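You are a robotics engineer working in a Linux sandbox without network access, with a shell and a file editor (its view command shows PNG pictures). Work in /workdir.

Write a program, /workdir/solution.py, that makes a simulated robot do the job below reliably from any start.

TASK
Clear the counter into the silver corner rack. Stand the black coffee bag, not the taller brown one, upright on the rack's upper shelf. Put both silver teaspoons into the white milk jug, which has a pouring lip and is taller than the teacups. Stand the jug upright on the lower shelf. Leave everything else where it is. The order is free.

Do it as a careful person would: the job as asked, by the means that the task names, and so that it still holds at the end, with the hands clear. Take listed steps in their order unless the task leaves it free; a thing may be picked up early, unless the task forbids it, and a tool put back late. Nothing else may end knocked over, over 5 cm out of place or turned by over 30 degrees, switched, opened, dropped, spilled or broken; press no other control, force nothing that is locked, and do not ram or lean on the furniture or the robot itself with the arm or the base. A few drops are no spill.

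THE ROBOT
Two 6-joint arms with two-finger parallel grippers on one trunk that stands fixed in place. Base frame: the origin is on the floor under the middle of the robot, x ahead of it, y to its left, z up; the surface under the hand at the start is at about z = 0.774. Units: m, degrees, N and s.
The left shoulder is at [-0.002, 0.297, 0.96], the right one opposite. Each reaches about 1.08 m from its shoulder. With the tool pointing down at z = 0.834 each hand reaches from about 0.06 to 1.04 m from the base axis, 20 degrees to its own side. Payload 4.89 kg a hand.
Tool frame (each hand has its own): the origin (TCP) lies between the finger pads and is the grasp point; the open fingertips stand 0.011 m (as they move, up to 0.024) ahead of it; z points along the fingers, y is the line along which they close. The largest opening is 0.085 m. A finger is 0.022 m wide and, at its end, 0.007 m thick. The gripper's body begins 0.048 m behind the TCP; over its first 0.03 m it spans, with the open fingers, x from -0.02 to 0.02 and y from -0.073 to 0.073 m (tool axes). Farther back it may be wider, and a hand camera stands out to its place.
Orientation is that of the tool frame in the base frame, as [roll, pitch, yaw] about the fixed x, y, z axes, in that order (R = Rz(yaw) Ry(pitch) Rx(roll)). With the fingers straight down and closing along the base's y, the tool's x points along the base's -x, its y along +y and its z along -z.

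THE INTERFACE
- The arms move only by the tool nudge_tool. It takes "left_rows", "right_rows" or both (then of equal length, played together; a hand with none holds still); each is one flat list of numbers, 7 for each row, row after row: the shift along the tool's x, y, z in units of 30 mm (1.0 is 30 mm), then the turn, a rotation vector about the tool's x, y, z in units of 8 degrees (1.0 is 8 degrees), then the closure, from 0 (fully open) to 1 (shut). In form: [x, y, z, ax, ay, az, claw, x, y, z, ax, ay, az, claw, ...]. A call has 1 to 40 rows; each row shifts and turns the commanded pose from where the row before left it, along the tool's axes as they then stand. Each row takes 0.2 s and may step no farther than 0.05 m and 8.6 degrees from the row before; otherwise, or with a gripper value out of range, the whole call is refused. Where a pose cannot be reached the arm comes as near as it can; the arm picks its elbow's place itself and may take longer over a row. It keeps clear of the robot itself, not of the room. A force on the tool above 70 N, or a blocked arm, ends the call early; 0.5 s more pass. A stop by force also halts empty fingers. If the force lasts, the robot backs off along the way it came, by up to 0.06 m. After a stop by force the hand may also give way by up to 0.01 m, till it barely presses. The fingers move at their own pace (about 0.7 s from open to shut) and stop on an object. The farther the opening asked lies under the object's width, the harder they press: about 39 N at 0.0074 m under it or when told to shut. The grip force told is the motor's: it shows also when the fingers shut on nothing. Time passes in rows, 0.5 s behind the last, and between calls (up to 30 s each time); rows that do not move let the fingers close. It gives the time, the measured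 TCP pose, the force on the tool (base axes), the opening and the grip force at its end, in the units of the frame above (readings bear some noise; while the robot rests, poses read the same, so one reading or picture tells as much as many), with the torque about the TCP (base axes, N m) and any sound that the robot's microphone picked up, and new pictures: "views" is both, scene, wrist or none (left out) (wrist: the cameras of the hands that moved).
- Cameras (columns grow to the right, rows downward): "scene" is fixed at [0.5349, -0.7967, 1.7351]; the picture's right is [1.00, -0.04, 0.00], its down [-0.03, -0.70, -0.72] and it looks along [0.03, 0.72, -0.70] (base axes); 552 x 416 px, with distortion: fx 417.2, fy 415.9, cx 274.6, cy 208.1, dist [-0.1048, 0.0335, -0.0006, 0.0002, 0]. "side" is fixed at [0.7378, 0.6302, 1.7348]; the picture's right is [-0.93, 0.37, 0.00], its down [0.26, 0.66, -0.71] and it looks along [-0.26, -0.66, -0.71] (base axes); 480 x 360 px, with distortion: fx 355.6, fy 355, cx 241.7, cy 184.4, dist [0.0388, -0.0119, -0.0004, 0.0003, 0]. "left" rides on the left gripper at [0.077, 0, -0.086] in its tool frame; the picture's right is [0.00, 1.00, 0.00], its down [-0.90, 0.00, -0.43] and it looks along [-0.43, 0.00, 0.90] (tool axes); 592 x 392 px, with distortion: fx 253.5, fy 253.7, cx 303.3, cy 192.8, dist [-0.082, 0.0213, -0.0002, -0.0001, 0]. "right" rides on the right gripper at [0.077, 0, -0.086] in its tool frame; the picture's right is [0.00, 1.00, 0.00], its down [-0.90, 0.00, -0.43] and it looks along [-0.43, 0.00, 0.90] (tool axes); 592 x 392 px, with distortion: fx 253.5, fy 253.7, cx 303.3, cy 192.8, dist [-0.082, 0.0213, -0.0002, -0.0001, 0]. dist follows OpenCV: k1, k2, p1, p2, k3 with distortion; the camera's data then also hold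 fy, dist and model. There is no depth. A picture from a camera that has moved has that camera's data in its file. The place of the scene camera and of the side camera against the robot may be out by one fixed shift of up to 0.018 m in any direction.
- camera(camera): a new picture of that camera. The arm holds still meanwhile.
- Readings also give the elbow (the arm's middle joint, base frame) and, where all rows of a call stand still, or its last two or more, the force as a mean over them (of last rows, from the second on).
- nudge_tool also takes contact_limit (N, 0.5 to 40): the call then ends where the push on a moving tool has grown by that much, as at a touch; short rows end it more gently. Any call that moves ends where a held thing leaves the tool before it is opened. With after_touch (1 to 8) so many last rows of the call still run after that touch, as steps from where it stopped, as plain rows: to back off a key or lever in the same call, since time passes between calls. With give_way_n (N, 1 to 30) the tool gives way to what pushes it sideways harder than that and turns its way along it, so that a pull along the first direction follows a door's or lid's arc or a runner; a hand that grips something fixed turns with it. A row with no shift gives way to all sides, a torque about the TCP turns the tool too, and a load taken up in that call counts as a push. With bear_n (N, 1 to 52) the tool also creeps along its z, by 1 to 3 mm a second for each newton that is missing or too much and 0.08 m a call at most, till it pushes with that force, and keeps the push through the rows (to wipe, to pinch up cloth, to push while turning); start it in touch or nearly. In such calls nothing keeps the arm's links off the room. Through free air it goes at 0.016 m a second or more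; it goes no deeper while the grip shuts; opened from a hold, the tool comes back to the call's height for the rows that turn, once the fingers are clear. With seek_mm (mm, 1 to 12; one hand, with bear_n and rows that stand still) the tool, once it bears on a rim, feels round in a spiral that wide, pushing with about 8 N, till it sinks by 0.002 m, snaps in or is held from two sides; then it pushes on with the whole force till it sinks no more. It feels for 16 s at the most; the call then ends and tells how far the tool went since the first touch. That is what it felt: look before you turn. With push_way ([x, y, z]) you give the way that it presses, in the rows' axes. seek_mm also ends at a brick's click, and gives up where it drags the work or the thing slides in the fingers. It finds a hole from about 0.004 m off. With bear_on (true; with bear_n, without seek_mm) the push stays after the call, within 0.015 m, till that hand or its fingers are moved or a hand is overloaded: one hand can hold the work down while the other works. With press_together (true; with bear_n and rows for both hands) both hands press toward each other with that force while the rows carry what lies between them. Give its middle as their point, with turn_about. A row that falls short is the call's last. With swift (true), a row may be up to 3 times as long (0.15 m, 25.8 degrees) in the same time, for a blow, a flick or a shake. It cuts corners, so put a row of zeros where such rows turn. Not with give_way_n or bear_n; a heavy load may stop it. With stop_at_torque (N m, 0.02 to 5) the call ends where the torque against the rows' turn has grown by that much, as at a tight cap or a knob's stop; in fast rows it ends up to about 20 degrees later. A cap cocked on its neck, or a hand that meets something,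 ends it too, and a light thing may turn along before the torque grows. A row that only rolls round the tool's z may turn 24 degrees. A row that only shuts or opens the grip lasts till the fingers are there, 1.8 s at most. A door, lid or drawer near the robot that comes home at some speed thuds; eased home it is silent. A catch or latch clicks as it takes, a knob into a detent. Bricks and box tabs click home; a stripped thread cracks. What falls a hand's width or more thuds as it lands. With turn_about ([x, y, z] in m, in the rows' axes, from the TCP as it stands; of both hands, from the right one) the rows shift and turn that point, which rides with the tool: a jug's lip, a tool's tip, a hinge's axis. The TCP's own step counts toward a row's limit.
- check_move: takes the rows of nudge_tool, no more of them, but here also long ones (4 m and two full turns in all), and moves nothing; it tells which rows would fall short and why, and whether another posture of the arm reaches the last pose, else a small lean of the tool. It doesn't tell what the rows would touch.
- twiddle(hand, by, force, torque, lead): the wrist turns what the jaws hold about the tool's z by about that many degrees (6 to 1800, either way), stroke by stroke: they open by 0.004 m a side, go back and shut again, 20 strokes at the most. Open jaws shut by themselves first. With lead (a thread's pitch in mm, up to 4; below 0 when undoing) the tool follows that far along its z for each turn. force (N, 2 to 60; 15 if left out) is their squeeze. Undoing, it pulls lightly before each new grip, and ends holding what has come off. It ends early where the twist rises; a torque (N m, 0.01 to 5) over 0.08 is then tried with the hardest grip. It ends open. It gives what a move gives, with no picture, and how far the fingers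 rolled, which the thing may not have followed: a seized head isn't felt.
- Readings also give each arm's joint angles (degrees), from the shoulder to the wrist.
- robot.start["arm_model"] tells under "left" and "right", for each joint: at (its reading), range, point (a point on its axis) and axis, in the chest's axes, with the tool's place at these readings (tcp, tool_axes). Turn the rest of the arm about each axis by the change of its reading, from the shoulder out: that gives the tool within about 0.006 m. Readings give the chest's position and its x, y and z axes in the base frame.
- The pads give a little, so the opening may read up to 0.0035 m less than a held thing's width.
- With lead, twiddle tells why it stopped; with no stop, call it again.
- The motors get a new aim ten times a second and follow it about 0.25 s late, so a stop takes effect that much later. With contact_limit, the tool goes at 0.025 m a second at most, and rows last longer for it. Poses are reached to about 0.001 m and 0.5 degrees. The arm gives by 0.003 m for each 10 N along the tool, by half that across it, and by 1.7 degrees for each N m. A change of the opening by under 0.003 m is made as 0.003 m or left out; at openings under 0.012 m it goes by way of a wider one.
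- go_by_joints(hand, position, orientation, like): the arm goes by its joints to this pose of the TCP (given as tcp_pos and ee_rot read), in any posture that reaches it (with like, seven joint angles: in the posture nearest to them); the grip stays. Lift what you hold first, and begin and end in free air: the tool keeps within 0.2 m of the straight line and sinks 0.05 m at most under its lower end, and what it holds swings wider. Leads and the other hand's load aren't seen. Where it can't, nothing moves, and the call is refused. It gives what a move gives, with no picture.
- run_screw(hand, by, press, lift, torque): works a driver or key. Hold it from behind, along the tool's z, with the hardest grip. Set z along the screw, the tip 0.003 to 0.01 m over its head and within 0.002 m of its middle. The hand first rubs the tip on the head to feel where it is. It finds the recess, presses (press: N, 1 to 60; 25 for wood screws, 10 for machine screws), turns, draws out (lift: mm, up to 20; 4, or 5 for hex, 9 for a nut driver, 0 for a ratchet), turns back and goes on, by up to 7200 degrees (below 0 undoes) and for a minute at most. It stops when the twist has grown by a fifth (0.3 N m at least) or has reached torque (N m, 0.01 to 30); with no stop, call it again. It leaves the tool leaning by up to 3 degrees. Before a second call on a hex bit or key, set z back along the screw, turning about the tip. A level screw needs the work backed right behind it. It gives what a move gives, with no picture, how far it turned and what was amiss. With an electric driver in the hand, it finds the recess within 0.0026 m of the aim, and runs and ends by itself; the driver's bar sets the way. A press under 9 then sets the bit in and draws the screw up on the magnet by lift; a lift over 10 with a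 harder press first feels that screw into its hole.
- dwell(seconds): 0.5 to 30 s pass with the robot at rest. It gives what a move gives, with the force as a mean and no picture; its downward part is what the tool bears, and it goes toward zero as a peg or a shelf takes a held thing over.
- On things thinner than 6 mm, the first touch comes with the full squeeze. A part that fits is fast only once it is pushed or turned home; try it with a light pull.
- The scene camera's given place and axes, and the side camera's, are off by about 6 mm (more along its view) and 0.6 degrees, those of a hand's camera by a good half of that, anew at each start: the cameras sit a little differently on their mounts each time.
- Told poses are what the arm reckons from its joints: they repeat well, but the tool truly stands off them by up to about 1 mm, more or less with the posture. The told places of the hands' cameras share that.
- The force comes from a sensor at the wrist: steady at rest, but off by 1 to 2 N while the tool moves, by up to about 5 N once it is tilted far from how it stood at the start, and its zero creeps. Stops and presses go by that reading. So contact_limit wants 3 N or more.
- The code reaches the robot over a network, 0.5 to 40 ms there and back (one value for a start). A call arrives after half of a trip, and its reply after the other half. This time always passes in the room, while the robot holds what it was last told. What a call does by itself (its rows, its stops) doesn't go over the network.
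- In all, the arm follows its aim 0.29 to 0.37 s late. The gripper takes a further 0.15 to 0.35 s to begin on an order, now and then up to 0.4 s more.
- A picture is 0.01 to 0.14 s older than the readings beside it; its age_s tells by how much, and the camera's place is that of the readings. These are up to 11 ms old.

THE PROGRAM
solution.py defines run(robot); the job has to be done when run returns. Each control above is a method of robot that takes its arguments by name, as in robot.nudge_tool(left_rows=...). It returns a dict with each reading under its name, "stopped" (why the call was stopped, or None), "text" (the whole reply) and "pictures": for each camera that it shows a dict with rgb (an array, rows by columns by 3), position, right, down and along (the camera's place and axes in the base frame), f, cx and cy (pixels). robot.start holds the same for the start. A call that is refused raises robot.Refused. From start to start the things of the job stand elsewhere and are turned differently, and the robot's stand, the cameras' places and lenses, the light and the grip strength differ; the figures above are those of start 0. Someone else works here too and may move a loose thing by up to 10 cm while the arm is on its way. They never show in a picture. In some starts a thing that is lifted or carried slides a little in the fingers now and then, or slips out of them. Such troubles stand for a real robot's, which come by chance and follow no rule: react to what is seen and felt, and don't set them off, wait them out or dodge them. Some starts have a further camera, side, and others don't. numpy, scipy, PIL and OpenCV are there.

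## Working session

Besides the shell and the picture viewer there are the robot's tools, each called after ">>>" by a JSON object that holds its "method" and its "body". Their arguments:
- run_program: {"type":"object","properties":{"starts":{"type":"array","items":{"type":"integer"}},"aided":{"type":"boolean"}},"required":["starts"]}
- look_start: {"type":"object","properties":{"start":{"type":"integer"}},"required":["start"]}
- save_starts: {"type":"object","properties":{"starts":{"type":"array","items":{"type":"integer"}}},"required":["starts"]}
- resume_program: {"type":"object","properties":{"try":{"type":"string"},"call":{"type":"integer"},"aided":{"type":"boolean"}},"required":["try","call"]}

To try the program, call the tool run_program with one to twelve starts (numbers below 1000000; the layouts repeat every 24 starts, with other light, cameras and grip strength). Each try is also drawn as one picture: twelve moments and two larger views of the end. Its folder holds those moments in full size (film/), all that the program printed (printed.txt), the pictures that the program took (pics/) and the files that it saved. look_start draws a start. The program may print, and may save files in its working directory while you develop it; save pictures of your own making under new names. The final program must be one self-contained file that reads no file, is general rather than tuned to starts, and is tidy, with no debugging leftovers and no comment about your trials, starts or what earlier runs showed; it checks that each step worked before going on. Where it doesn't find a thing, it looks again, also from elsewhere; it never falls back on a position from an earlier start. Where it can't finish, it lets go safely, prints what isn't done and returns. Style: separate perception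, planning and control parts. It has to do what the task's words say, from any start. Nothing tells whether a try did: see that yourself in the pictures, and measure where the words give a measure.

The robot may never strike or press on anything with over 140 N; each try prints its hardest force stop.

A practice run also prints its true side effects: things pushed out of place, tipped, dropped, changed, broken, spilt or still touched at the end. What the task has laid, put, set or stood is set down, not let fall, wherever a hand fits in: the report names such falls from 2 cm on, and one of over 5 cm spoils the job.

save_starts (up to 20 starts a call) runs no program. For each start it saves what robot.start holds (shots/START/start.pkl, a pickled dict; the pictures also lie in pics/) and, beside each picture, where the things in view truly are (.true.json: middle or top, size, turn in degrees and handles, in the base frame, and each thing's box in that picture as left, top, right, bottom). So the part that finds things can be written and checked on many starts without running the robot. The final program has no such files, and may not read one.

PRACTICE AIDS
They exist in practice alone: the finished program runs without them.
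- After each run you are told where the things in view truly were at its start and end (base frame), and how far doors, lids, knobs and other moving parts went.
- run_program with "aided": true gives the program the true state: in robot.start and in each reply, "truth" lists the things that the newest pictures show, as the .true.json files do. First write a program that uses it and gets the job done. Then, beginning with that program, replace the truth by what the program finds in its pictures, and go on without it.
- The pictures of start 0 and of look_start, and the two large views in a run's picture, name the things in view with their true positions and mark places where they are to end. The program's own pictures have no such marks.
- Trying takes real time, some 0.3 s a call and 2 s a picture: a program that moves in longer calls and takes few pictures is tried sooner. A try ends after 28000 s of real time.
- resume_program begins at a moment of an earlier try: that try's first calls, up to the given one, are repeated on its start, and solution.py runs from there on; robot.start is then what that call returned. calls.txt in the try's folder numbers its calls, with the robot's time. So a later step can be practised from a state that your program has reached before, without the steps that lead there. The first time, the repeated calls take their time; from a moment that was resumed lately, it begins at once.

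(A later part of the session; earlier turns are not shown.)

```bash
cd /workdir; cat dev/parts/80_job.py
```

```text
# =============================================================================
# The job: moving about and looking
# =============================================================================

# Places (x, y, z) and attitudes (yaw, lean) from which the right hand looks over the counter; the left mirrors them.
SURVEY = [(0.33, -0.20, 1.12, 0, 0), (0.56, -0.18, 1.18, 20, 4), (0.46, -0.08, 1.22, 25, 40), (0.68, -0.40, 1.24, 0, 28)]
SURVEY_SHIFTS = [shift(), shift(0.03, -0.12, -0.02), shift(0.05, 0.08, 0.05)]


class Workplace:
    """The two arms, their cameras, and what they have found out about the room."""

    def __init__(self, robot):
        self.arms = {hand: Arm(robot, hand) for hand in HANDS}
        self.eyes = Eyes(robot, self.arms)
        self.found = Inventory()
        self.scene = Scene()
        self.survey_shifts = itertools.cycle(SURVEY_SHIFTS)

    def other(self, arm):
        return next(other for other in self.arms.values() if other is not arm)

    def space(self, arm, other_postures=None):
        """The arm's free space, with the other arm where it is or in all of the given postures."""
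        other = self.other(arm)
        return Space(self.scene, arm.kinematics, Sweep(other.kinematics, other.joints if other_postures is None else other_postures))

    def travel(self, arm, posture):
        """Bring an empty hand to a posture; tells whether there was a way."""
        if np.abs(arm.joints - posture).max() < 1.0:
            return True
        legs = plan_travel(self.space(arm), arm.joints, posture, max(arm.opening, arm.asked_opening))
        if legs:
            arm.follow(legs, BRISK)
        return bool(legs)

    def park(self, *arms):
        for arm in [arm for arm in arms if not self.travel(arm, arm.home)]:
            if not self.travel(arm, arm.home):
                raise Trouble(f"the {arm.hand} arm finds no way back")

    def post(self, arms, sight, other_postures=None):
        """Bring one of the arms to where its camera has that sight; gives the arm, or None."""
        options = [(cost, arm, posture) for arm in arms
                   for cost, posture in plan_viewpoints(self.space(arm, other_postures), arm.joints, MAX_OPENING, sight)]
        for _, arm, posture in sorted(options, key=lambda option: option[0]):
            if self.travel(arm, posture):
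                if arm.asked_opening < MAX_OPENING:
                    arm.set_opening(MAX_OPENING)
                return arm
        return None

    def look_round(self, arms, sight, count):
        """Views of a sight from several directions."""
        views = []
        for _ in range(count):
            arm = self.post(arms, replace(sight, shunned=[view.eye for view in views]))
            if arm:
                views.append(self.eyes.look(arm))
        return views

    def survey(self, arms):
        """Shots of the whole counter from high above it, from other places each time."""
        offset, shots = next(self.survey_shifts), []
        self.park(*arms)
        for arm in arms:
            arm.set_opening(MAX_OPENING)
            shots.append(self.eyes.shoot(arm))
            for x, y, z, yaw, lean in SURVEY:
                pose = arm.own(offset @ shift(x, y, z) @ turn("z", yaw) @ turn("y", -lean) @ TOOL_DOWN)
                if self.travel(arm, arm.kinematics.inverse(pose)):
                    shots.append(self.eyes.shoot(arm))
            self.park(arm)
        return shots

    def explore(self):
        """Find the things of the job and all that stands round them."""
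        arms = list(self.arms.values())
        shots = [self.eyes.shoot(arm) for arm in arms]
        for _ in SURVEY_SHIFTS:
            shots += self.survey(arms)
            self.eyes.calibrate(shots)
            views = [self.eyes.view(shot) for shot in shots]
            self.found = take_inventory(views)
            if self.found.complete:
                break
        if not self.found.rack:
            raise Trouble("the rack was not found")
        rack, views = self.found.rack.pose, past(views, self.found.things, 7)
        self.scene = Scene(rack[2, 3], find_wall(views, rack), self.found.things, *map_clutter(views, self.found))

    def check_rack(self):
        """The rack stands loose, so its pose is taken anew."""
        rack = self.found.rack
        marks = apply(rack.pose, np.c_[FLOWERS, np.full(len(FLOWERS), 0.03)])
        pose = find_rack(self.look_round(list(self.arms.values()), Sight(marks, 0.45, 45), 3))
        if pose is not None and abs(pose[2, 3] - self.scene.counter) < 0.005:
            rack.pose = shift(z=self.scene.counter - pose[2, 3]) @ pose


# =============================================================================
# The job: one thing from the counter to its goal
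# =============================================================================

ASKEW = 15.0    # the tilt from which a thing no longer counts as upright


class Handling:
    """Takes a thing to its goal, by way of a new grip where needed, and sets right what goes wrong.

    Subclasses tell how their thing is found (find, track), gripped (possible_grips), and where it goes (goal, arrived).
    """
    TRIES = 20
    LEVEL = True          # it has to stay upright
    WATCHED = False       # the hand that takes it is too close to see it, so the other one looks on
    HOVER = 0.0           # how far over the grip the hand stops on its way in
    GUARD = GENTLE_TOUCH  # the touch at which it stops there
    RISE = LIFT           # how far it is lifted straight up
    TOLERANCE = 0.012     # how far off it may seem to be without having moved
    SEARCHES = (1, 1), (10, 2), (10, 14)
    SHAPE: Shape
    LOOK: tuple           # the distance and slant from which it shows well
    LEAST_MATCH: float
    WIDTHS: tuple         # the openings that show that it is held
    PLAY: tuple           # how far it is likely to shift and turn in the fingers, in tool axes

    def __init__(self, place, thing):
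        self.place, self.thing = place, thing
        self.arm = self.watcher = self.stopovers = None
        self.hold = None      # the tool's pose in the thing's frame while it is held
        self.way_out = []     # the poses through which the hand came in
        self.lost = False
        self.leeway = 0.0     # how close it has had to come to the clutter
        self.tried = []       # the poses in which it would not be set down
        self.grips, self.choice = self.possible_grips(), None

    def run(self):
        trouble, troubles = None, []
        for _ in range(self.TRIES):
            try:
                if troubles.count(trouble) == 4:
                    self.abandon()
                elif trouble:
                    self.recover()
                trouble = None
                if self.advance():
                    return
            except Trouble as error:
                trouble = str(error)
                print(f"{self.thing.shape.name}: {trouble}")
                troubles.append(trouble)
                if troubles.count(trouble) == 7:
                    break
        self.abandon()
        raise Trouble(trouble or "it took too many tries")

    def advance(self):
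        """Make the next move; tells whether the thing is at its goal instead."""
        if self.lost:
            self.relocate(self.free_arms)
        if self.hold is None:
            if self.arrived():
                return True
            if not self.choose_grip():
                return False
            self.take()
        self.put()
        return False

    # --- what is known of the thing

    @property
    def grip(self):
        grip = self.grips[[self.choice]]
        return grip if self.hold is None else grip.slid_to(self.hold)

    @property
    def bulk(self):
        """The shape that needs room while the thing is carried."""
        return self.thing.shape

    @property
    def free_arms(self):
        return [arm for arm in self.place.arms.values() if arm is not self.arm or self.hold is None]

    @property
    def others(self):
        return self.place.scene.without(self.thing)

    def sight(self, *poses):
        return Sight(np.vstack([apply(pose, np.outer((0.6, 1.4), self.thing.shape.middle)) for pose in poses]),
                     *self.LOOK, subjects=(self.thing,))

    def views(self, *arms):
        arms = arms or ([self.watcher] if self.WATCHED else [self.arm, self.watcher])
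        return unhidden([self.place.eyes.look(arm) for arm in arms if arm], self.others.things, self.thing.middle)

    def confirm(self, *arms, tolerance=None):
        """Look whether the thing stands where it is thought to; gives its pose as seen."""
        fit = self.track(self.views(*arms))
        if fit.seen < 0.3:
            return self.thing.pose
        if fit.match < self.LEAST_MATCH or gap(fit.pose, self.thing.pose)[0] > (tolerance or self.TOLERANCE):
            raise Trouble("it is not where it was expected")
        return fit.pose

    def relocate(self, arms):
        fits = self.search(arms)
        if not fits:
            return self.missing()
        self.thing.pose, self.lost = fits[0].pose, False

    def search(self, arms):
        """Look for the thing round its last place, and then all over the counter; gives its fits."""
        place, others = self.place, self.others.things
        x, y, _ = self.thing.middle
        middle = np.array([x, y, self.surface_under(x, y)])
        marks = middle + self.thing.shape.middle + ring(0.06, 0.0, 4)
        somewhere = Thing(Shape("search area", loft([ring(0.14, 0.0), ring(0.14, 2 * self.thing.shape.middle[2])])), shift(*middle))
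        place.scene.things.append(somewhere)
        try:
            views = place.look_round(arms, Sight(marks, self.LOOK[0] + 0.1, 35, (self.thing, somewhere)), 3)
        finally:
            place.scene.things.remove(somewhere)
        fits = self.find_nearby(unhidden(views, others, marks.mean(0)), search_area(middle, (0.2, 0.2)))
        if not fits:
            views = [place.eyes.view(shot) for shot in place.survey(arms)]
            fits = self.find(past(views, others), whole_counter(place.scene.counter))
        return fits

    def find_nearby(self, views, area):
        return self.find(views, area)

    def surface_under(self, x, y):
        return self.place.scene.counter

    def missing(self):
        raise Trouble("it is nowhere to be seen")

    def secure(self):
        """Make sure of the grip; tells whether the thing is held."""
        return self.WIDTHS[0] < self.arm.opening < self.WIDTHS[1]

    def check_hold(self):
        self.thing.pose = self.arm.pose @ inv(self.hold)
        if not self.secure():
            raise Trouble("it is not between the fingers")

    def measure_hold(self):
        """Take in how the thing has slid or turned in the fingers; if by much, its way has to be planned anew."""
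        planned = self.hold
        fit = fit_held(self.views(), self.SHAPE, self.arm.pose, self.grips.poses[self.choice], self.PLAY, self.SEARCHES)
        if fit.seen > 0.4 and fit.match > 0.22:
            self.hold = inv(fit.pose) @ self.arm.pose
        distance, angle = gap(planned, self.hold)
        if distance > 0.016 or angle > 2.2 * self.PLAY[4]:
            raise Trouble("it has slid in the fingers")

    # --- planning

    def space(self, arm):
        """The arm's free space without the thing, with the other arm out of the way."""
        return replace(self.place.space(arm, self.place.other(arm).home), scene=replace(self.others, leeway=self.leeway))

    def problem(self):
        """What a transfer is planned from: the arms' spaces, the grips, the source and the goal."""
        return {hand: self.space(arm) for hand, arm in self.place.arms.items()}, self.grips, on_counter(self.thing.pose), self.goal()

    def choose_grip(self):
        """Settle on a hand and a grip; tells whether the thing is ready to be taken."""
        problem = self.problem()
        transfer = plan_transfer(*problem)
        if transfer.cost > 10:
            detour = plan_detour(*problem)
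            transfer = detour if detour.cost + 4 < transfer.cost else transfer
        return self.adopt(transfer)

    def adopt(self, transfer):
        """Take on a transfer; tells whether there is a way for it."""
        if transfer.hand is None:
            self.leeway += 0.007
            raise Trouble("neither hand can get at it")
        self.arm, self.choice, self.stopovers = self.place.arms[transfer.hand], transfer.grip, transfer.stopovers
        self.grips.costs[self.choice] += 0.5    # so that other grips get their turn if this one keeps failing
        return bool(self.delivery(shift(z=self.RISE) @ self.thing.pose @ self.grip.poses[0]))

    def delivery(self, start):
        """The place to which the thing goes from a pose of the hand, and the legs of that carry; else None."""
        grip = self.grip
        places = self.goal() if self.stopovers is None else self.stopovers
        costs = leaving(self.space(self.arm), grip, places)[:, 0]
        costs += [5 * sum(gap(pose, tried)[1] < 25 for tried in self.tried) for pose in places.poses]
        load = apply(inv(grip.poses[0]), self.bulk.few_points)
        level = self.LEVEL and tilt(start @ inv(grip.poses[0])) < ASKEW
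        delivery = plan_delivery(Handling.space(self, self.arm), start, grip, places, costs, load, level)
        if delivery is None:
            self.grips.costs += [3 * (gap(pose, grip.poses[0])[1] < 20) for pose in self.grips.poses]
        return delivery

    def choose_place(self, start):
        delivery = self.delivery(start)
        if delivery is None:
            self.divert()
            if self.thing.pose[2, 3] < self.place.scene.counter + 0.005:
                self.let_go()
            raise Trouble("there is no way to its place")
        return delivery

    def divert(self):
        """Have the held thing put down on the counter instead."""
        self.stopovers = stopovers(self.others, self.thing.middle)

    # --- acting

    def post_watcher(self, sight, path):
        """Bring the other hand to where it sees the sight, clear of this hand's path of poses."""
        other, postures = self.place.other(self.arm), self.arm.kinematics.inverse(np.array(path))
        sight = replace(sight, screen=self.place.space(other, postures[-1]).other)
        self.watcher = self.place.post([other], sight, postures)
        if not self.watcher:
            self.place.park(other)

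    def approach(self, path, opening):
        """Bring the hand to where its path to the thing begins; gives the thing's pose as seen then."""
        self.watcher = None
        self.place.park(self.place.other(self.arm))
        if self.WATCHED:
            self.post_watcher(self.sight(self.thing.pose), [self.arm.pose, *path])
            self.confirm()
        self.arm.set_opening(opening)
        if not self.place.travel(self.arm, self.arm.kinematics.inverse(path[0])):
            raise Trouble("there is no way to it")
< truncated lines 334-337 >
...p, thing = self.arm, self.grip, self.thing
        seen = self.approach(thing.pose @ grip.entries[0], grip.opening)
        for entry in grip.entries[0, 1:]:
            if not self.WATCHED:
                thing.pose = corrected(thing.pose, seen, (arm.pose @ HAND_CAMERA)[:3, 3])
            self.way_out.append(arm.pose)
            arm.move(shift(z=self.HOVER) @ thing.pose @ entry, guard=self.GUARD)
            seen = self.confirm()
        self.shut()
        self.hold = grip.poses[0]
        if not self.secure():
            raise Trouble("the fingers missed it")
        self.way_out = [shift(z=self.RISE) @ thing.pose @ self.hold, shift(z=0.003) @ arm.pose]

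    def shut(self):
        self.arm.set_opening(0.0)

    def back_out(self):
        poses, self.way_out = self.way_out[::-1], []
        if poses:
            self.arm.move(*poses)

    def put(self):
        arm = self.arm
        spot, legs = self.choose_place(self.way_out[0] if self.way_out else arm.pose)
        pose, way = spot.poses[0], spot.ways[0]
        path = [arm.pose, *np.concatenate(legs)[::6], *pose @ self.grip.exits[0], *(shift(*step) @ pose @ self.hold for step in way)]
        self.post_watcher(self.sight(pose, shift(*way[-1]) @ pose), path)
        self.back_out()
        self.check_hold()
        arm.follow(legs, STEADY)
        self.check_hold()
        self.look_ahead()
        self.way_out = [arm.pose]
        self.tried.append(pose)
        self.set_down(pose, way)
        self.thing.pose = self.tried.pop()
        self.let_go()
        self.inspect()

    def look_ahead(self):
        self.measure_hold()

    def set_down(self, pose, way):
        goal = pose @ self.hold
        for step in [*way[:0:-1], 0.012 * UP]:
            self.arm.move(shift(*step) @ goal, guard=GENTLE_TOUCH)
            self.way_out.append(self.arm.pose)
        if not self.arm.feel(shift(z=-0.018) @ goal):
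            raise Trouble("nothing bears it there")
        self.check_hold()

    def let_go(self):
        arm, grip = self.arm, self.grip
        self.hold, self.way_out = None, []
        arm.set_opening(grip.opening)
        self.draw_back(arm.pose @ inv(grip.poses[0]) @ grip.exits[0])

    def room(self, poses):
        return self.space(self.arm).room(self.arm.kinematics.inverse(poses), self.arm.opening)

    def draw_back(self, poses):
        """Follow the way out as far as there is room."""
        room = self.room(poses)
        self.arm.move(*poses[np.logical_and.accumulate(room >= min(room[0], 0.0))])

    def inspect(self):
        self.thing.pose = self.confirm(tolerance=0.03)

    def recover(self):
        if self.hold is not None:
            self.thing.pose = self.arm.pose @ inv(self.hold)
            if not self.secure():
                self.let_go()
        self.lost = self.hold is None
        self.back_out()

    def abandon(self):
        """Put down whatever is still held, and see where the thing is left."""
        for _ in range(3):
            with contextlib.suppress(Trouble):
                self.recover()
                if self.hold is not None:
                    self.divert()
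                    self.put()
        with contextlib.suppress(Trouble):
            self.lost = True
            if self.hold is not None:
                self.arm.feel(shift(z=self.place.scene.counter - self.arm.pose[2, 3]) @ self.arm.pose, speed=CAREFUL)
                self.let_go()
            self.relocate(self.free_arms)


class ShelfHandling(Handling):
    """For a thing that is to stand on one of the rack's shelves."""
    SHELF: str

    def goal(self):
        return fitting_places(self.others, self.thing.shape, on_shelf(self.place.found.rack.pose, self.SHELF))

    def surface_under(self, x, y):
        rack = self.place.found.rack.pose
        from_corner = apply(inv(rack), (x, y, 0.0))[:2] - RACK_CORNER
        return rack[2, 3] + SHELF_HEIGHTS[self.SHELF] * (from_corner.max() < 0 and norm(from_corner) < RACK_RADIUS)

    def arrived(self):
        return self.surface_under(*self.thing.middle[:2]) > self.place.scene.counter + 0.005 and tilt(self.thing.pose) < ASKEW


class BagHandling(ShelfHandling):
    SHAPE, SHELF, WATCHED, GUARD, RISE, TOLERANCE = BAG, "upper", True, FIRM_TOUCH, 0.018, 0.02
    LOOK, LEAST_MATCH, PLAY = (0.42, 60), 0.2, (0.005, 0.002, 0.005, 3.0, 6.0, 3.0)
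    bulk = HANGING_BAG

    def find(self, views, area):
        return [track_bag(views, fit.pose) for fit in find_bags(views, area)]

    def track(self, views):
        return track_bag(views, self.thing.pose)

    def possible_grips(self):
        return bag_grips()

    def sight(self, *poses):
        """The bag is best seen from its broad sides."""
        sight = super().sight(*poses)
        return replace(sight, shunned=sight.marks.mean(0) + np.outer((1, -1), poses[0][:3, 0]) + 0.5 * UP)

    def choose_grip(self):
        """Where its sides are hard to get at, the bag is first turned on the counter."""
        problem = self.problem()
        transfer = plan_transfer(*problem)
        push = plan_push(*problem) if transfer.cost > 6 else None
        if push and push.cost + 3 < transfer.cost:
            self.push_round(push)
            return False
        return self.adopt(transfer)

    def push_round(self, push):
        self.arm = self.place.arms[push.hand]
        self.approach(push.path, 0.0)
        self.way_out = [push.path[0]]
        self.arm.move(*push.path)
        self.thing.pose, self.lost, self.way_out = push.result, True, []

    def shut(self):
        self.arm.set_opening(self.grip.width)

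    def secure(self):
        """The soft bag is squeezed no farther than it takes to hold it: a finger that sinks in catches on it."""
        arm = self.arm
        arm.rest()
        while arm.squeeze < 2.8 and arm.asked_opening > 0.016:
            arm.set_opening(arm.asked_opening - 0.005)
            arm.rest()
        return arm.squeeze > 1.0

    def draw_back(self, poses):
        """The foil may cling to a finger. Then the hand stands the bag up again, and wipes down it to get free."""
        for drop in (0.0, 0.02, 0.025, 0.03, 0.035):
            path = shift(z=-drop) @ poses[:2] @ turn("y", -350 * drop * np.sign(poses[0, 2, 0]))
            if self.room(path).min() > 0:
                self.arm.move(path[0])
                before = self.views()
                self.arm.move(path[1])
                if all(stirred(*pair, self.thing) < 0.1 for pair in zip(before, self.views())):
                    break
        super().draw_back(poses[1:])

    def inspect(self):
        """One look does not place it well enough for a new grip."""
        super().inspect()
        self.lost = not self.arrived()


class JugHandling(ShelfHandling):
    SHAPE, SHELF = JUG, "lower"
    LOOK, LEAST_MATCH, WIDTHS, PLAY = (0.32, 55), 0.2, (0.05, 0.08), (0.003, 0.001, 0.003, 1.0, 4.0, 1.0)

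    def __init__(self, place, thing):
        super().__init__(place, thing)
        self.fallen = False
        self.spill = thing.middle    # where spoons may lie that have come out of it

    def find(self, views, area):
        return find_jugs(views, area)

    def find_nearby(self, views, area):
        clutter = self.place.scene.clutter
        return self.find(views, area) or [fit for fit in find_fallen_jugs(views, area) if clutter(apply(fit.pose, JUG.middle)) > 0.01]

    def track(self, views):
        return track_jug(views, self.thing.pose)

    def possible_grips(self):
        return jug_grips()

    def run(self):
        self.place.check_rack()
        self.lost = True
        super().run()

    def goal(self):
        return stopovers(self.others, self.thing.middle) if self.fallen else super().goal()

    def choose_grip(self):
        """A jug that has fallen over is stood up on the counter. It goes on only when no spoon is left lying about."""
        self.fallen = tilt(self.thing.pose) > ASKEW
        if self.fallen:
            self.spill = apply(self.thing.pose, JUG.mouth).mean(0)
        elif self.spill is not None:
            self.refill()
            self.spill = None
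            return False
        return super().choose_grip()

    def refill(self):
        """Put back the spoons that lie about."""
        place, in_jug = self.place, self.place.found.in_jug
        for _ in range(3):
            spoon = SpoonHandling(place, Thing(SPOON, shift(*self.spill)))
            fits = spoon.search(self.free_arms)
            if not fits:
                break
            handle = find_handle(place.look_round(self.free_arms, spoon.sight(), 2), self.thing.pose)
            in_jug[:] = [inv(self.thing.pose) @ handle.pose] if handle.match > 0.3 else []
            spoon.thing.pose, self.lost = fits[0].pose, True
            place.scene.things.append(spoon.thing)
            attempt("a stray teaspoon back in the jug", SpoonHandling, place, spoon.thing)


class JugClearing(JugHandling):
    """Puts the jug down elsewhere on the counter, out of the way."""

    def __init__(self, place, thing):
        super().__init__(place, thing)
        self.origin, self.spill = Thing(thing.shape, thing.pose), None

    def goal(self):
        return stopovers(replace(self.others, things=[*self.others.things, self.origin]), self.origin.middle)

    def arrived(self):
        return gap(self.thing.pose, self.origin.pose)[0] > 0.05 and tilt(self.thing.pose) < ASKEW


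class SpoonHandling(Handling):
    SHAPE, LEVEL, HOVER, SEARCHES = SPOON, False, 0.005, ((1, 1), (3, 4))
    LOOK, LEAST_MATCH, WIDTHS, PLAY = (0.3, 55), 0.33, (0.0012, 0.011), (0.004, 0.001, 0.002, 2.0, 5.0, 1.5)

    def __init__(self, place, thing):
        super().__init__(place, thing)
        self.jug = place.found.jug

    @property
    def fellows(self):
        """The spoons that are in the jug already."""
        return [Thing(SPOON, self.jug.pose @ pose) for pose in self.place.found.in_jug]

    def find(self, views, area):
        """The edges of other things gleam too, so a fit beside one has to be a good one."""
        return [fit for fit in find_spoons(views, area)
                if fit.match > 0.72 or self.others.distance(apply(fit.pose, SPOON.skin)).mean() > 0.025]

    def track(self, views):
        return track_spoon(views, self.thing.pose)

    def possible_grips(self):
        return spoon_grips()

    def goal(self):
        return in_jug(self.jug.pose, *(apply(spoon.pose, SPOON_END) for spoon in self.fellows))

    def arrived(self):
        return self.thing not in self.place.scene.things

    def adopt(self, transfer):
        if transfer.hand is None and self.jug.distance(apply(self.thing.pose, SPOON.skin)).min() < 0.05:
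            JugClearing(self.place, self.jug).run()
            self.lost = True
            return False
        return super().adopt(transfer)

    def space(self, arm):
        """The fingers go down to just over the jug's rim."""
        return super().space(arm).replacing(self.jug, Thing(RIMLESS_JUG, self.jug.pose), *self.fellows)

    def sight(self, *poses):
        if self.stopovers is not None:
            return super().sight(*poses)
        return Sight(apply(self.jug.pose, np.outer((0.02, 0.09, 0.15), UP)), *self.LOOK, subjects=(self.thing, self.jug))

    def shut(self):
        """The fingertips feel for the counter, so that they get under the stem's edges."""
        self.arm.feel(shift(z=-2 * self.HOVER) @ self.arm.pose)
        self.arm.move(shift(z=0.0005) @ self.arm.pose)
        super().shut()
        if self.snapped_over:
            self.arm.set_opening(self.grip.opening)
            raise Trouble("the fingers did not get it by its edges")

    @property
    def snapped_over(self):
        """A stem that lies flat between the pads works its way out of them."""
        return self.arm.opening < 0.0045

    def confirm_jug(self):
        """Look whether the jug is still in its place, and find it if not."""
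        jug = JugHandling(self.place, self.jug)
        try:
            jug.confirm(self.watcher, tolerance=0.006)
        except Trouble:
            self.back_out()
            jug.relocate(self.free_arms)
            raise Trouble("the jug has moved") from None

    def look_ahead(self):
        if self.stopovers is None:
            if self.snapped_over:
                self.divert()
                raise Trouble("it has turned over in the fingers")
            self.confirm_jug()
        if not self.snapped_over:
            super().look_ahead()

    def set_down(self, pose, way):
        if self.stopovers is not None:
            return super().set_down(pose, way)
        goal = pose @ self.hold
        self.arm.move(shift(*way[-1]) @ goal)
        for height in (0.06, 0.012):
            left = self.arm.pose[2, 3] - goal[2, 3]
            if left > height:
                self.arm.feel(*(shift(*step) @ goal for step in way[::-1] if step[2] < left - 0.005), speed=CAREFUL)
        self.check_hold()
        if self.arm.pose[2, 3] - goal[2, 3] > 0.035:
            raise Trouble("it does not go in")
        self.confirm_jug()

    def inspect(self):
        if self.stopovers is not None:
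            return super().inspect()
        self.settle([self.place.eyes.look(arm) for arm in (self.arm, self.watcher) if arm])

    def missing(self):
        """A spoon that was lost over the jug and is not on the counter has gone in."""
        if norm((self.thing.middle - self.jug.middle)[:2]) > 0.1:
            super().missing()
        self.stopovers = None
        self.settle(self.place.look_round(self.free_arms, self.sight(), 2))

    def settle(self, views):
        """Look for the handle over the rim; from then on the spoon is a part of the jug."""
        fit = find_handle(views, self.jug.pose)
        if fit.match < 0.3:
            raise Trouble("it does not show in the jug")
        self.place.found.in_jug.append(inv(self.jug.pose) @ fit.pose)
        self.place.scene.things.remove(self.thing)
        self.jug.shape, self.lost = FULL_JUG, False


def attempt(aim, handling, place, thing):
    """Do one step of the job, and tell how it went."""
    try:
        if not thing:
            raise Trouble("not found")
        handling(place, thing).run()
        print(f"Done: {aim}.")
    except Trouble as trouble:
        print(f"Not done: {aim} ({trouble}).")


def run(robot):
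    place = Workplace(robot)
    try:
        place.explore()
    except Trouble as trouble:
        print(f"Nothing is done: {trouble}.")
        return
    found = place.found
    first, second, *_ = [*found.spoons, None, None] if found.jug else [None, None]
    attempt("the black coffee bag on the upper shelf", BagHandling, place, found.bag)
    attempt("the first teaspoon in the jug", SpoonHandling, place, first)
    attempt("the second teaspoon in the jug", SpoonHandling, place, second)
    attempt("the jug on the lower shelf", JugHandling, place, found.jug)
    with contextlib.suppress(Trouble):
        place.park(*place.arms.values())
```

```bash
cd /workdir; cat runs/047_start193/printed.txt | tail -30; cat dev/tr.sh; cat dev/t65.py; cat dev/rp.py
```

```text
Done: the black coffee bag on the upper shelf.
Done: the first teaspoon in the jug.
teaspoon: it is not where it was expected
teaspoon: it is nowhere to be seen
teaspoon: it is nowhere to be seen
teaspoon: the fingers did not get it by its edges
teaspoon: it is not where it was expected
teaspoon: it is not where it was expected
teaspoon: it is not where it was expected
teaspoon: it is not where it was expected
teaspoon: it is not where it was expected
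teaspoon: the fingers did not get it by its edges
teaspoon: it is nowhere to be seen
teaspoon: it is nowhere to be seen
teaspoon: it is nowhere to be seen
teaspoon: it is nowhere to be seen
teaspoon: it is nowhere to be seen
Not done: the second teaspoon in the jug (it is nowhere to be seen).
Done: the jug on the lower shelf.
#!/bin/bash
# tr.sh run start... : compact trace (section filter in $S: regex of the '==' line)
r=$(printf %03d $1); shift
for s in "$@"; do echo "--- $s"; awk -v S="${S:-.}" '/ == /{p=($0~S)} p' /workdir/runs/${r}_start$s/trace.txt | sed -E 's/^([0-9]+)s\/[0-9]+ +/\1 /; s/true-seen //; s/open //; s/stopped in row //; s/\((left|right) hand\): //; s/the force on the tool changed by as much as was asked; the ?c?/touch/; s/; the commanded pose is now the( measured o?)?//; s/array//; s/  +/ /g; s/\. / /g; s/\.\]/]/; s/\[ /[/g; s/ tilt (0|None)\/0//; s/track_//' | uniq | awk '/weigh/{printf "w%s@%s ", $3,substr($5,3); next} {print}' | grep -Ev "${X:-^$}" | cut -c1-${W:-300}; done
from rp import *
W,e,h=handling('46_176',32); print(e['expect'][:3,3],W.found.jug.middle)
V=past([view(W,i) for i in range(35,45)],h.others.things); F=find_spoons(V,whole_counter(W.scene.counter))
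for f in F:
    S=apply(f.pose,SPOON.skin); print(f.match,apply(inv(W.found.rack.pose),f.pose[:3,3]),'rack',W.found.rack.distance(S).min(),'clutter',W.scene.clutter(S).min(),h.others.distance(S).min(),h.others.distance(S).mean())
"""replay helpers: workplace(run) rebuilds the Workplace from a run's log on a kinematic stand-in robot"""
import os,sys,time,resource
from dv import *
import lib
class Fake:
    class Refused(Exception): pass
    def __init__(s,n):
        s.start,s.th=load(n if n<40 else n%24); s.r=dict(s.start); s.r['stopped']=None
        s.K={h:Kinematics(h,s.start['arm_model'][h],shift(*s.start['chest position'])) for h in HANDS}
        s.T={h:make_pose(Rotation.from_euler('xyz',s.start[h+'_ee_rot'],degrees=True).as_matrix(),s.start[h+'_tcp_pos']) for h in HANDS}
    def put(s,h,T,o):
        s.T[h]=T; s.r[h+'_tcp_pos']=T[:3,3].tolist(); s.r[h+'_ee_rot']=Rotation.from_matrix(T[:3,:3]).as_euler('xyz',degrees=True)
        s.r[h+'_joint angles']=np.insert(s.K[h].inverse(T),2,0); s.r[h+'_opening']=o
    def dwell(s,**k): return dict(s.r)
    def nudge_tool(s,**k):
        for h in HANDS:
            for r in np.reshape(k.get(h+'_rows',[]),(-1,7)):
                assert norm(r[:3])*.03<=.05 and norm(r[3:6])*8<=8.6,r
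                s.T[h]=s.T[h]@twist(np.r_[r[:3]*.03,r[3:6]*8])
            if h+'_rows' in k: s.put(h,s.T[h],.085*(1-r[6]))
        return dict(s.r)
def goto(W,e):
    for h,(P,q,o) in e['arms'].items(): W.robot.put(h,P,o); W.robot.r[h+'_joint angles']=np.insert(q,2,0)
    for a in W.arms.values(): a.reading=dict(W.robot.r); a.asked_opening=a.opening
def shot(W,i):
    e=W.log[i]; goto(W,e); W.robot.camera=lambda camera:dict(pictures={camera:e['pic']}); return W.eyes.shoot(W.arms[e['cam']])
def view(W,i): return W.eyes.view(shot(W,i))
def workplace(run,cache=True):
    R=Fake(int(run.split('start')[1])); W=Workplace(R); W.robot=R; W.log=log(run); f=f'/workdir/runs/{run}/wp.pkl'
    if cache and os.path.exists(f):
        W.eyes.mounts,P,cl,W.scene.spots,W.scene.wall=pickle.load(open(f,'rb'))
        T=[p is not None and Thing(s,p) or None for s,p in zip((RACK,BROWN_BAG,BAG,JUG,SPOON,SPOON),P)]
        W.found=Inventory(*T[:4],T[4:]); W.scene.things=W.found.things; W.scene.counter=P[0][2,3]
        W.scene.clutter=DistanceField(np.unpackbits(cl[0],count=np.prod(cl[1])).reshape(cl[1])>0,*cl[2:]); return W
    S=[shot(W,i) for i,e in enumerate(W.log) if e['tag']=='survey']; W.eyes.calibrate(S); cache or mem('calib')
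    V=[W.eyes.view(s) for s in S]; cache or mem('views'); F=W.found=take_inventory(V); cache or mem('inv'); V=past(V,F.things,7)
    W.scene=Scene(F.rack.pose[2,3],find_wall(V,F.rack.pose),F.things,*map_clutter(V,F)); c=W.scene.clutter; cache or mem('clutter')
    pickle.dump((W.eyes.mounts,[t and t.pose for t in (F.rack,F.brown_bag,F.bag,F.jug,*F.spoons)],(np.packbits(c.values<=0),c.values.shape,c.origin,c.step),W.scene.spots,W.scene.wall),open(f,'wb'))
    return W
def true_workplace(n):
    R=Fake(n); W=Workplace(R); W.robot=R; W.scene,T=true_scene(R.th); W.found=Inventory(T['rack'],T['brown'],T.get('bag'),T.get('jug'),T['spoons'])
    for h,a in W.arms.items(): R.put(h,a.kinematics.forward(a.home),.085)
    for a in W.arms.values(): a.reading=dict(R.r)
    return W
def survey_views(run,n=12):
    W=workplace(run); return W,[view(W,i) for i,e in enumerate(W.log[:n]) if e['tag'] in('survey','start') and e['cam'] in HANDS],true_workplace(int(run.split('start')[1]))
exec(open('/workdir/dev/tracing.py').read().split("def _say")[1].split('\n',1)[1].split('class _Robot')[0]); _S={}
SH={'corner rack':RACK,'brown coffee bag':BROWN_BAG,'black coffee bag':BAG,'milk jug':JUG,'teaspoon':SPOON}
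def seen(W,*ids):
    """views as Handling.views gives them, and the expected pose"""
    e=W.log[ids[-1]]; _S['truth']=e['truth']; th=Thing(SH[e['what']],e['expect'])
    return unhidden([view(W,i) for i in ids],[Thing(SH[n],p) for n,p in e['things'] if n in SH and not np.allclose(p,th.pose)],th.middle),th.pose
versus=_versus
def handling(run,i):
    """the Handling as it stood at logged picture i"""
    W=workplace('%03d_start%s'%(int(run.split('_')[0]),run.split('_')[1])); e=W.log[i]; goto(W,e); _S['truth']=e['truth']
    W.scene.things=T=[Thing(SH[n],p) for n,p in e['things'] if n in SH]; F=W.found
    F.rack,F.jug=[[t for t in T if t.shape is s][0] for s in (RACK,JUG)]; th=[t for t in T if np.allclose(t.pose,e['expect'])][0]
    if sum(t.shape is SPOON for t in T)<2: F.jug.shape=FULL_JUG
    np.set_printoptions(precision=3,suppress=True,linewidth=200)
    return W,e,{'b':BagHandling,'m':JugHandling,'t':SpoonHandling}[e['what'][0]](W,th)
```

```bash
cd /workdir; cat dev/parts/34_things.py
```

```text
# =============================================================================
# Perception: the things of the job
# =============================================================================

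NO_OFFSET = np.zeros((1, 3))
LOOSE = (0.01, 0.01, 0.01, 10.0, 10.0, 10.0)    # how far off a first guess at a fallen thing's pose may be


@dataclass
class Fit:
    pose: np.ndarray
    match: float    # how well the outline lies on edges, up to 1
    seen: float     # how many whole outlines the views show together


def edge_match(views, shape, pose, offsets=NO_OFFSET):
    """The match and the seen amount of a shape's outline, for each of some small offsets from a pose."""
    match, seen = np.zeros((2, len(offsets)))
    for view in views:
        if view.sees(apply(pose, shape.skin[::3])).any():
            edges = outline(view, shape, pose)
            edges = edges[::len(edges.points) // 100 + 1]
            pixels = view.project(apply(pose, edges.points) + offsets[:, None])
            clear = sample(view.clear, pixels) > 0.99
            match += (clear * (sample(view.edges, pixels) * doubled(edges.normals)).sum(-1)).mean(1)
            seen += clear.mean(1)
    return match / (seen + 0.1), seen


def best_match(views, shape, poses, offsets=NO_OFFSET):
    """The best of some poses, each moved by each of the offsets."""
    matches = np.array([edge_match(views, shape, pose, offsets)[0] for pose in poses])
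    i, j = np.unravel_index(matches.argmax(), matches.shape)
    return shift(*offsets[j]) @ poses[i]


def fit_edges(views, shape, pose_of, freedoms, reaches=(4, 3, 2, 2), polarity=0):
    """Draw an outline onto the pictures' edges; pose_of takes as many values, each of a likely size of 1."""
    values = np.zeros(freedoms)
    views = [view for view in views if view.sees(apply(pose_of(values), shape.skin[::3])).any()]
    for reach in reaches:
        matrix, pull = np.eye(freedoms), -values
        for view in views:
            more = edge_equations(view, pose_of, values, outline(view, shape, pose_of(values)), polarity, reach)
            matrix, pull = matrix + 0.2 * more[0], pull + 0.2 * more[1]
        values = values + np.linalg.solve(matrix, pull)
    match, seen = edge_match(views, shape, pose_of(values))
    return Fit(pose_of(values), match[0], seen[0])


def fit_standing(views, shape, pose, **options):
    def moved(values):
        return shift(*values[:3] * (0.01, 0.01, 0.0005)) @ pose @ turn("z", 10 * values[3])

    return fit_edges(views, shape, moved, 4, **options)


def fit_held(views, shape, tool, hold, play, searches):
    """The fit of a thing that may have slid and turned between the fingers.

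    Play tells by how much it commonly does; each search covers so many times that, as it sinks and as it turns.
    """
    views, play, fits = [view.no_finer_than(0.0005 + 0.006 * shape.middle[2], tool[:3, 3]) for view in views], np.array(play), []
    ahead = unit(np.cross(tool[:3, 1], UP))
    for sunk, turned in searches:
        poses = tool @ turn("y", span(turned, 0.3 + turned / 30) * play[4]) @ inv(hold)
        slides = lattice(np.arange(-sunk, 1.1, 0.5), span(turned / 2, 1.0)).reshape(-1, 2) @ (UP, ahead) * play[0]
        start = inv(tool) @ best_match(views, shape, poses, slides)
        fits.append(fit_edges(views, shape, lambda values: tool @ twist(values * play) @ start, 6))
    best = max(fits, key=lambda fit: fit.match - 0.02 * math.log1p(norm(untwist(inv(tool) @ fit.pose @ hold) / play) ** 2))
    if len(views) == 1:
        best.pose = corrected(tool, best.pose @ hold, views[0].eye, (1, 1, 1)) @ inv(hold)
    return best


def corrected(pose, seen, eye, free=(1, 1, 0)):
    """A pose as set right by a single look, which tells little about the distance from the eye along the free axes."""
    ray = unit(pose[:3, 3] - eye) * free
    return shift(*ray * ((pose - seen)[:3, 3] @ ray)) @ seen


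def level_offsets(reach, step):
    return lattice(span(reach, step), span(reach, step), [0.0]).reshape(-1, 3)


def average(views, images, points):
    """The mean of the views' images at points, which tends to 0 where few views see them."""
    total = count = 0
    batches = np.array_split(points, points.size // 100000 + 1)
    for view, image in zip(views, images):
        pixels = np.concatenate([np.float32(view.project(batch)) for batch in batches])
        clear = sample(view.clear, pixels).reshape(points.shape[:-1] + (1,) * (image.ndim - 2))
        total, count = total + clear * sample(image, pixels), count + clear
    return total / (count + 0.2)


def peaks(scores, places, count, apart):
    """The indices of the highest scores whose places are some way apart."""
    scores, places = scores.ravel().copy(), places.reshape(-1, 3)
    for _ in range(count):
        if scores.max(initial=0) <= 0:
            return
        index = scores.argmax()
        yield index
        scores[norm(places - places[index], axis=1) < apart] = 0


def overlap(shape, pose, other):
    """Whether two poses of a shape cannot be those of two things."""
    return (shape.distance(apply(inv(pose) @ other, shape.skin)) < 0.005).mean() > 0.3


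def distinct(fits, shape):
    """The fits, best first, without those that lie on a better one."""
    kept = []
    for fit in sorted(fits, key=lambda fit: -fit.match):
        if not any(overlap(shape, other.pose, fit.pose) for other in kept):
            kept.append(fit)
    return kept


SEARCH_STEP = 0.003
TEXTURE_NOISE = 0.07


def search_area(middle, reach):
    """A grid of places at the middle's height."""
    return middle + lattice(span(reach[0], SEARCH_STEP), span(reach[1], SEARCH_STEP), [0.0])[:, :, 0]


def spoon_look(points, gleam):
    """How a lying spoon shows in a view's texture at points of its frame, and where that can be relied on.

    The stem gleams more or less (0 to 1), a soft shadow runs round stem and bowl, and a highlight wanders in the bowl.
    """
    x, y = points[..., 0], points[..., 1]
    stem = np.hypot(x - np.clip(x, -0.066, 0.022), y)
    bowl = np.hypot((x - 0.047) / 0.0255, y / 0.018)
    shadow = np.maximum(np.interp(x, (-0.07, -0.02), (0.3, 0.7)) * bell(stem / 0.012), 0.8 * bell((bowl / 1.3) ** 2))
    light = gleam * bell(stem / 0.0036) - shadow
    busy = np.maximum((0.25 + 0.75 * gleam) * bell(stem / (0.014 - 0.005 * gleam)), bell((bowl / 1.24) ** 1.5))
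    near = (stem < 0.024) | (bowl < 1.9)
    return np.stack([light, busy], axis=-1), np.stack([near & (bowl > 0.8), near], axis=-1)


def spoon_match(views, poses):
    """The correlation of the views with a lying spoon's look, for an array of poses."""
    points = lattice(span(0.096, 0.003), span(0.034, 0.002), [0.0]).reshape(-1, 3)
    points[:, 2] = np.interp(points[:, 0], (-0.07, 0.005, 0.02, 0.035), (0.002, 0.012, 0.013, 0.007))
    looks, near = spoon_look(points, np.array([[0.2], [0.55], [1.0]]))
    looks, points, near = looks[:, None, near[:, 1]], apply(poses, points[near[:, 1]]), near[near[:, 1]]
    weights = np.any([view.sees(points) for view in views], axis=0)[..., None] * near / near.sum(0)

    def centred(values):
        return values - (weights * values).sum(-2, keepdims=True) / (weights.sum(-2, keepdims=True) + 1e-9)

    looks, seen = centred(looks), centred(average(views, [view.texture for view in views], points))
    spreads = (weights * looks ** 2).sum(-2) * ((weights * seen ** 2).sum(-2) + TEXTURE_NOISE ** 2)
    return ((weights * looks * seen).sum(-2) / np.sqrt(spreads + 1e-9) * weights.sum(-2) ** 0.25).mean(-1).max(0)


def fit_spoon(views, pose):
    """The fit of a lying spoon by its look. Its outline counts too, or a bowl would pass with a stem on any side."""
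    views = [view for view in views if view.sees(apply(pose, SPOON.skin)).any()] or views[:1]
    for step in (0.002, 0.002, 0.002, 0.001, 0.0004):
        moves = lattice(span(4 * step, 2 * step), span(step, step), span(1200 * step, 1200 * step)).reshape(-1, 3)
        poses = np.array([pose @ shift(x, y) @ turn("z", yaw) for x, y, yaw in moves])
        matches = spoon_match(views, poses)
        pose = poses[matches.argmax()]
    match = matches.max() + 0.6 * (min(edge_match(views, SPOON, pose)[0][0], 0.4) - 0.25)
    return Fit(pose, match, sum(view.sees(apply(pose, SPOON.skin)).mean() for view in views))


def track_spoon(views, pose):
    fit = fit_spoon(views, pose)
    return replace(fit, pose=fit_standing(views, SPOON, fit.pose).pose)


def find_spoons(views, area):
    """Fits of a spoon wherever the counter looks most like one, best first."""
    seen = average(views, [view.texture for view in views], area + SPOON.middle)
    yaws = np.arange(0, 360, 8)
    looks, nears = spoon_look(apply(turn("z", -yaws)[:, None], search_area(np.zeros(3), (0.096, 0.096))), 0.55)
    scores = np.zeros((len(yaws), area.size // 3), np.float32)
    for i, channel in itertools.product(range(len(yaws)), range(2)):
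        image, look, near = seen[..., channel], looks[i, ..., channel], nears[i, ..., channel]
        mean = near / near.sum()
        variance = cv2.filter2D(image ** 2, -1, mean) - cv2.filter2D(image, -1, mean) ** 2
        product = cv2.filter2D(image, -1, (look - look[near].mean()) / look[near].std() * mean)
        scores[i] += (product / np.sqrt(variance + TEXTURE_NOISE ** 2)).ravel() / 2
    guesses = [shift(*area.reshape(-1, 3)[index]) @ turn("z", yaws[scores[:, index].argmax()])
               for index in peaks(scores.max(0) - 0.25, area, 6, 0.05)]
    return distinct([fit for fit in (fit_spoon(views, guess) for guess in guesses) if fit.match > 0.61], SPOON)


def find_handle(views, jug):
    """The fit of a spoon that leans in the jug, by its handle over the rim."""
    options = lattice(np.arange(0.0, 360.0, 4.0), (0.019, 0.023, 0.027, 0.031), (8, 13, 18, 23, 28), span(12, 6)).reshape(-1, 4)
    azimuth, radius, lean, skew = options.T
    at_rim = np.tile(shift(z=JUG.mouth[0, 2]), (len(options), 1, 1))
    at_rim[:, 0, 3] = radius
    poses = jug @ turn("z", azimuth) @ at_rim @ turn("x", skew) @ turn("y", 90 + lean) @ shift(0.028, 0.0, -0.007)
    points = apply(poses, lattice(np.linspace(-0.066, -0.022, 12), (-0.003, 0.003), [0.007]).reshape(-1, 3))
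    match, seen = np.zeros((2, len(poses)))
    for view in views:
        pixels = view.project(points)
        clear = sample(view.clear, pixels)
        match -= (clear * (sample(view.edges, pixels) * doubled(unit(pixels[:, -2] - pixels[:, 0]))[:, None]).sum(-1)).mean(1)
        seen += clear.mean(1)
    best = np.argmax(match / (seen + 0.3))
    return Fit(poses[best], match[best] / (seen[best] + 0.1), seen[best])


def fit_jug(views, shape, pose):
    """Refine the pose of the jug or its body, be it standing or fallen."""
    if tilt(pose) < 1:
        return fit_standing(views, shape, pose)
    return fit_edges(views, shape, lambda values: pose @ shift(*shape.middle) @ twist(values * LOOSE) @ shift(*-shape.middle), 6,
                     (5, 4, 4, 3, 2, 2))


def track_jug(views, pose):
    views = [view.no_finer_than(0.0009, pose[:3, 3]) for view in views]
    return fit_jug(views, JUG, best_match(views, JUG, [pose], level_offsets(0.006, 0.002)))


def find_jugs(views, area, attitudes=(shift(),)):
    """Fits of the jug, best first, wherever its body shows in one of the attitudes (poses over a spot of the area)."""
    column = area[:, :, None] + np.outer((0.02, 0.035, 0.05), UP)
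    spots = area[average(views, (1 - view.plain for view in views), column).mean(-1) > 0.5]
    tiles = np.unique(np.floor(spots / 0.1), axis=0, return_inverse=True)[1].ravel()
    scores, fits = np.zeros((len(attitudes), len(spots))), []
    for tile, (i, attitude) in itertools.product(np.unique(tiles), enumerate(attitudes)):
        here = spots[tiles == tile]
        scores[i, tiles == tile] = edge_match(views, JUG_BODY, shift(*here.mean(0)) @ attitude, here - here.mean(0))[0]
    for index in peaks(scores.max(0), spots, 6, 0.02):
        body = fit_jug(views, JUG_BODY, shift(*spots[index]) @ attitudes[scores[:, index].argmax()]).pose
        fits.append(fit_jug(views, JUG, best_match(views, JUG, body @ turn("z", np.arange(0, 360, 7.5)))))
    return distinct([fit for fit in fits if fit.match > 0.36 and fit.seen > 1.2], JUG)


def find_fallen_jugs(views, area):
    """Fits of the jug as it leans on something or lies on its side."""
    attitudes = [turn("z", heading) @ JUG_BODY.resting(turn("y", lean), (0.0, 0.0, 0.035))
                 for lean, count in ((17, 6), (35, 12), (55, 16), (75, 18), (95, 20)) for heading in np.arange(count) * 360 / count]
    return find_jugs(views, area[::2, ::2], attitudes)


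def redness(views, pose):
    """How much the red outweighs the green on a bag's body."""
    body = apply(pose, box(span(0.02, 0.01), span(0.01, 0.01), np.arange(0.03, 0.14, 0.02)))
    red, green, blue = np.median(average(views, (view.rgb / view.white for view in views), body), axis=0)
    return 3 * (red - green) / (red + green + blue + 1e-3)


def track_bag(views, pose):
    """The black bag's fit. It may have slumped a little; the pose is the one that puts its belly right."""
    views = [view.no_finer_than(0.0013, pose[:3, 3]) for view in views]
    start = best_match(views, BAG, pose @ turn("z", span(5, 5)), level_offsets(0.012, 0.003))

    def slumped(values):
        shear = np.eye(4)
        shear[:3, 2] += values[3:] * (0.01, 0.03, 0.01)
        return start @ shift(*values[:2] * 0.01) @ turn("z", 8 * values[2]) @ shear

    fit = fit_edges(views, BAG, slumped, 6, (5, 4, 3, 2), polarity=1)
    upright = shift(z=pose[2, 3]) @ turn("z", bearing(fit.pose[:3, 0]))
    x, y, _ = apply(fit.pose, BAG_BELLY) - apply(upright, BAG_BELLY)
    return replace(fit, pose=shift(x, y) @ upright)


def stirred(before, after, bag):
    """The share of a bag's area in which two views from the same place differ."""
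    area = before.cover(bag.parts)
    near = cv2.dilate(area, disc(15)) * before.clear * after.clear
    return (near * (abs(blur(after.grey - before.grey, 1.5)) > 0.3)).sum() / ((near * area).sum() + 500)


def find_bags(views, area, shape=BAG):
    """Fits of the black or of the brown bag wherever something dark and tall stands, best first."""
    area = area[::2, ::2]
    column = area[:, :, None] + np.outer((0.03, 0.07, 0.11, 0.15), UP)
    dark = blur(average(views, (np.clip((0.85 - view.grey) / 0.3, 0, 1) for view in views), column).mean(-1), 3.0)
    fits = []
    for index in peaks(dark - 0.3, area, 7, 0.08):
        guesses = shift(*area.reshape(-1, 3)[index]) @ turn("z", np.arange(0, 360, 7.5))
        fits.append(fit_standing(views, shape, best_match(views, shape, guesses, level_offsets(0.036, 0.004)), polarity=1))
    fits = [fit for fit in fits if fit.match > 0.3 and fit.seen > 0.9]
    return distinct([fit for fit in fits if (redness(views, fit.pose) > 0.11) == (shape is BROWN_BAG)], shape)
```

```bash
cd /workdir; grep -n "==" runs/047_start193/trace.txt; S="second" W=220 dev/tr.sh 47 193 | head -70
```

```text
8:39s/192 == black coffee bag
42:269s/595 == teaspoon
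56:331s/659 == teaspoon
143:1114s/1512 == milk jug
--- 193
```

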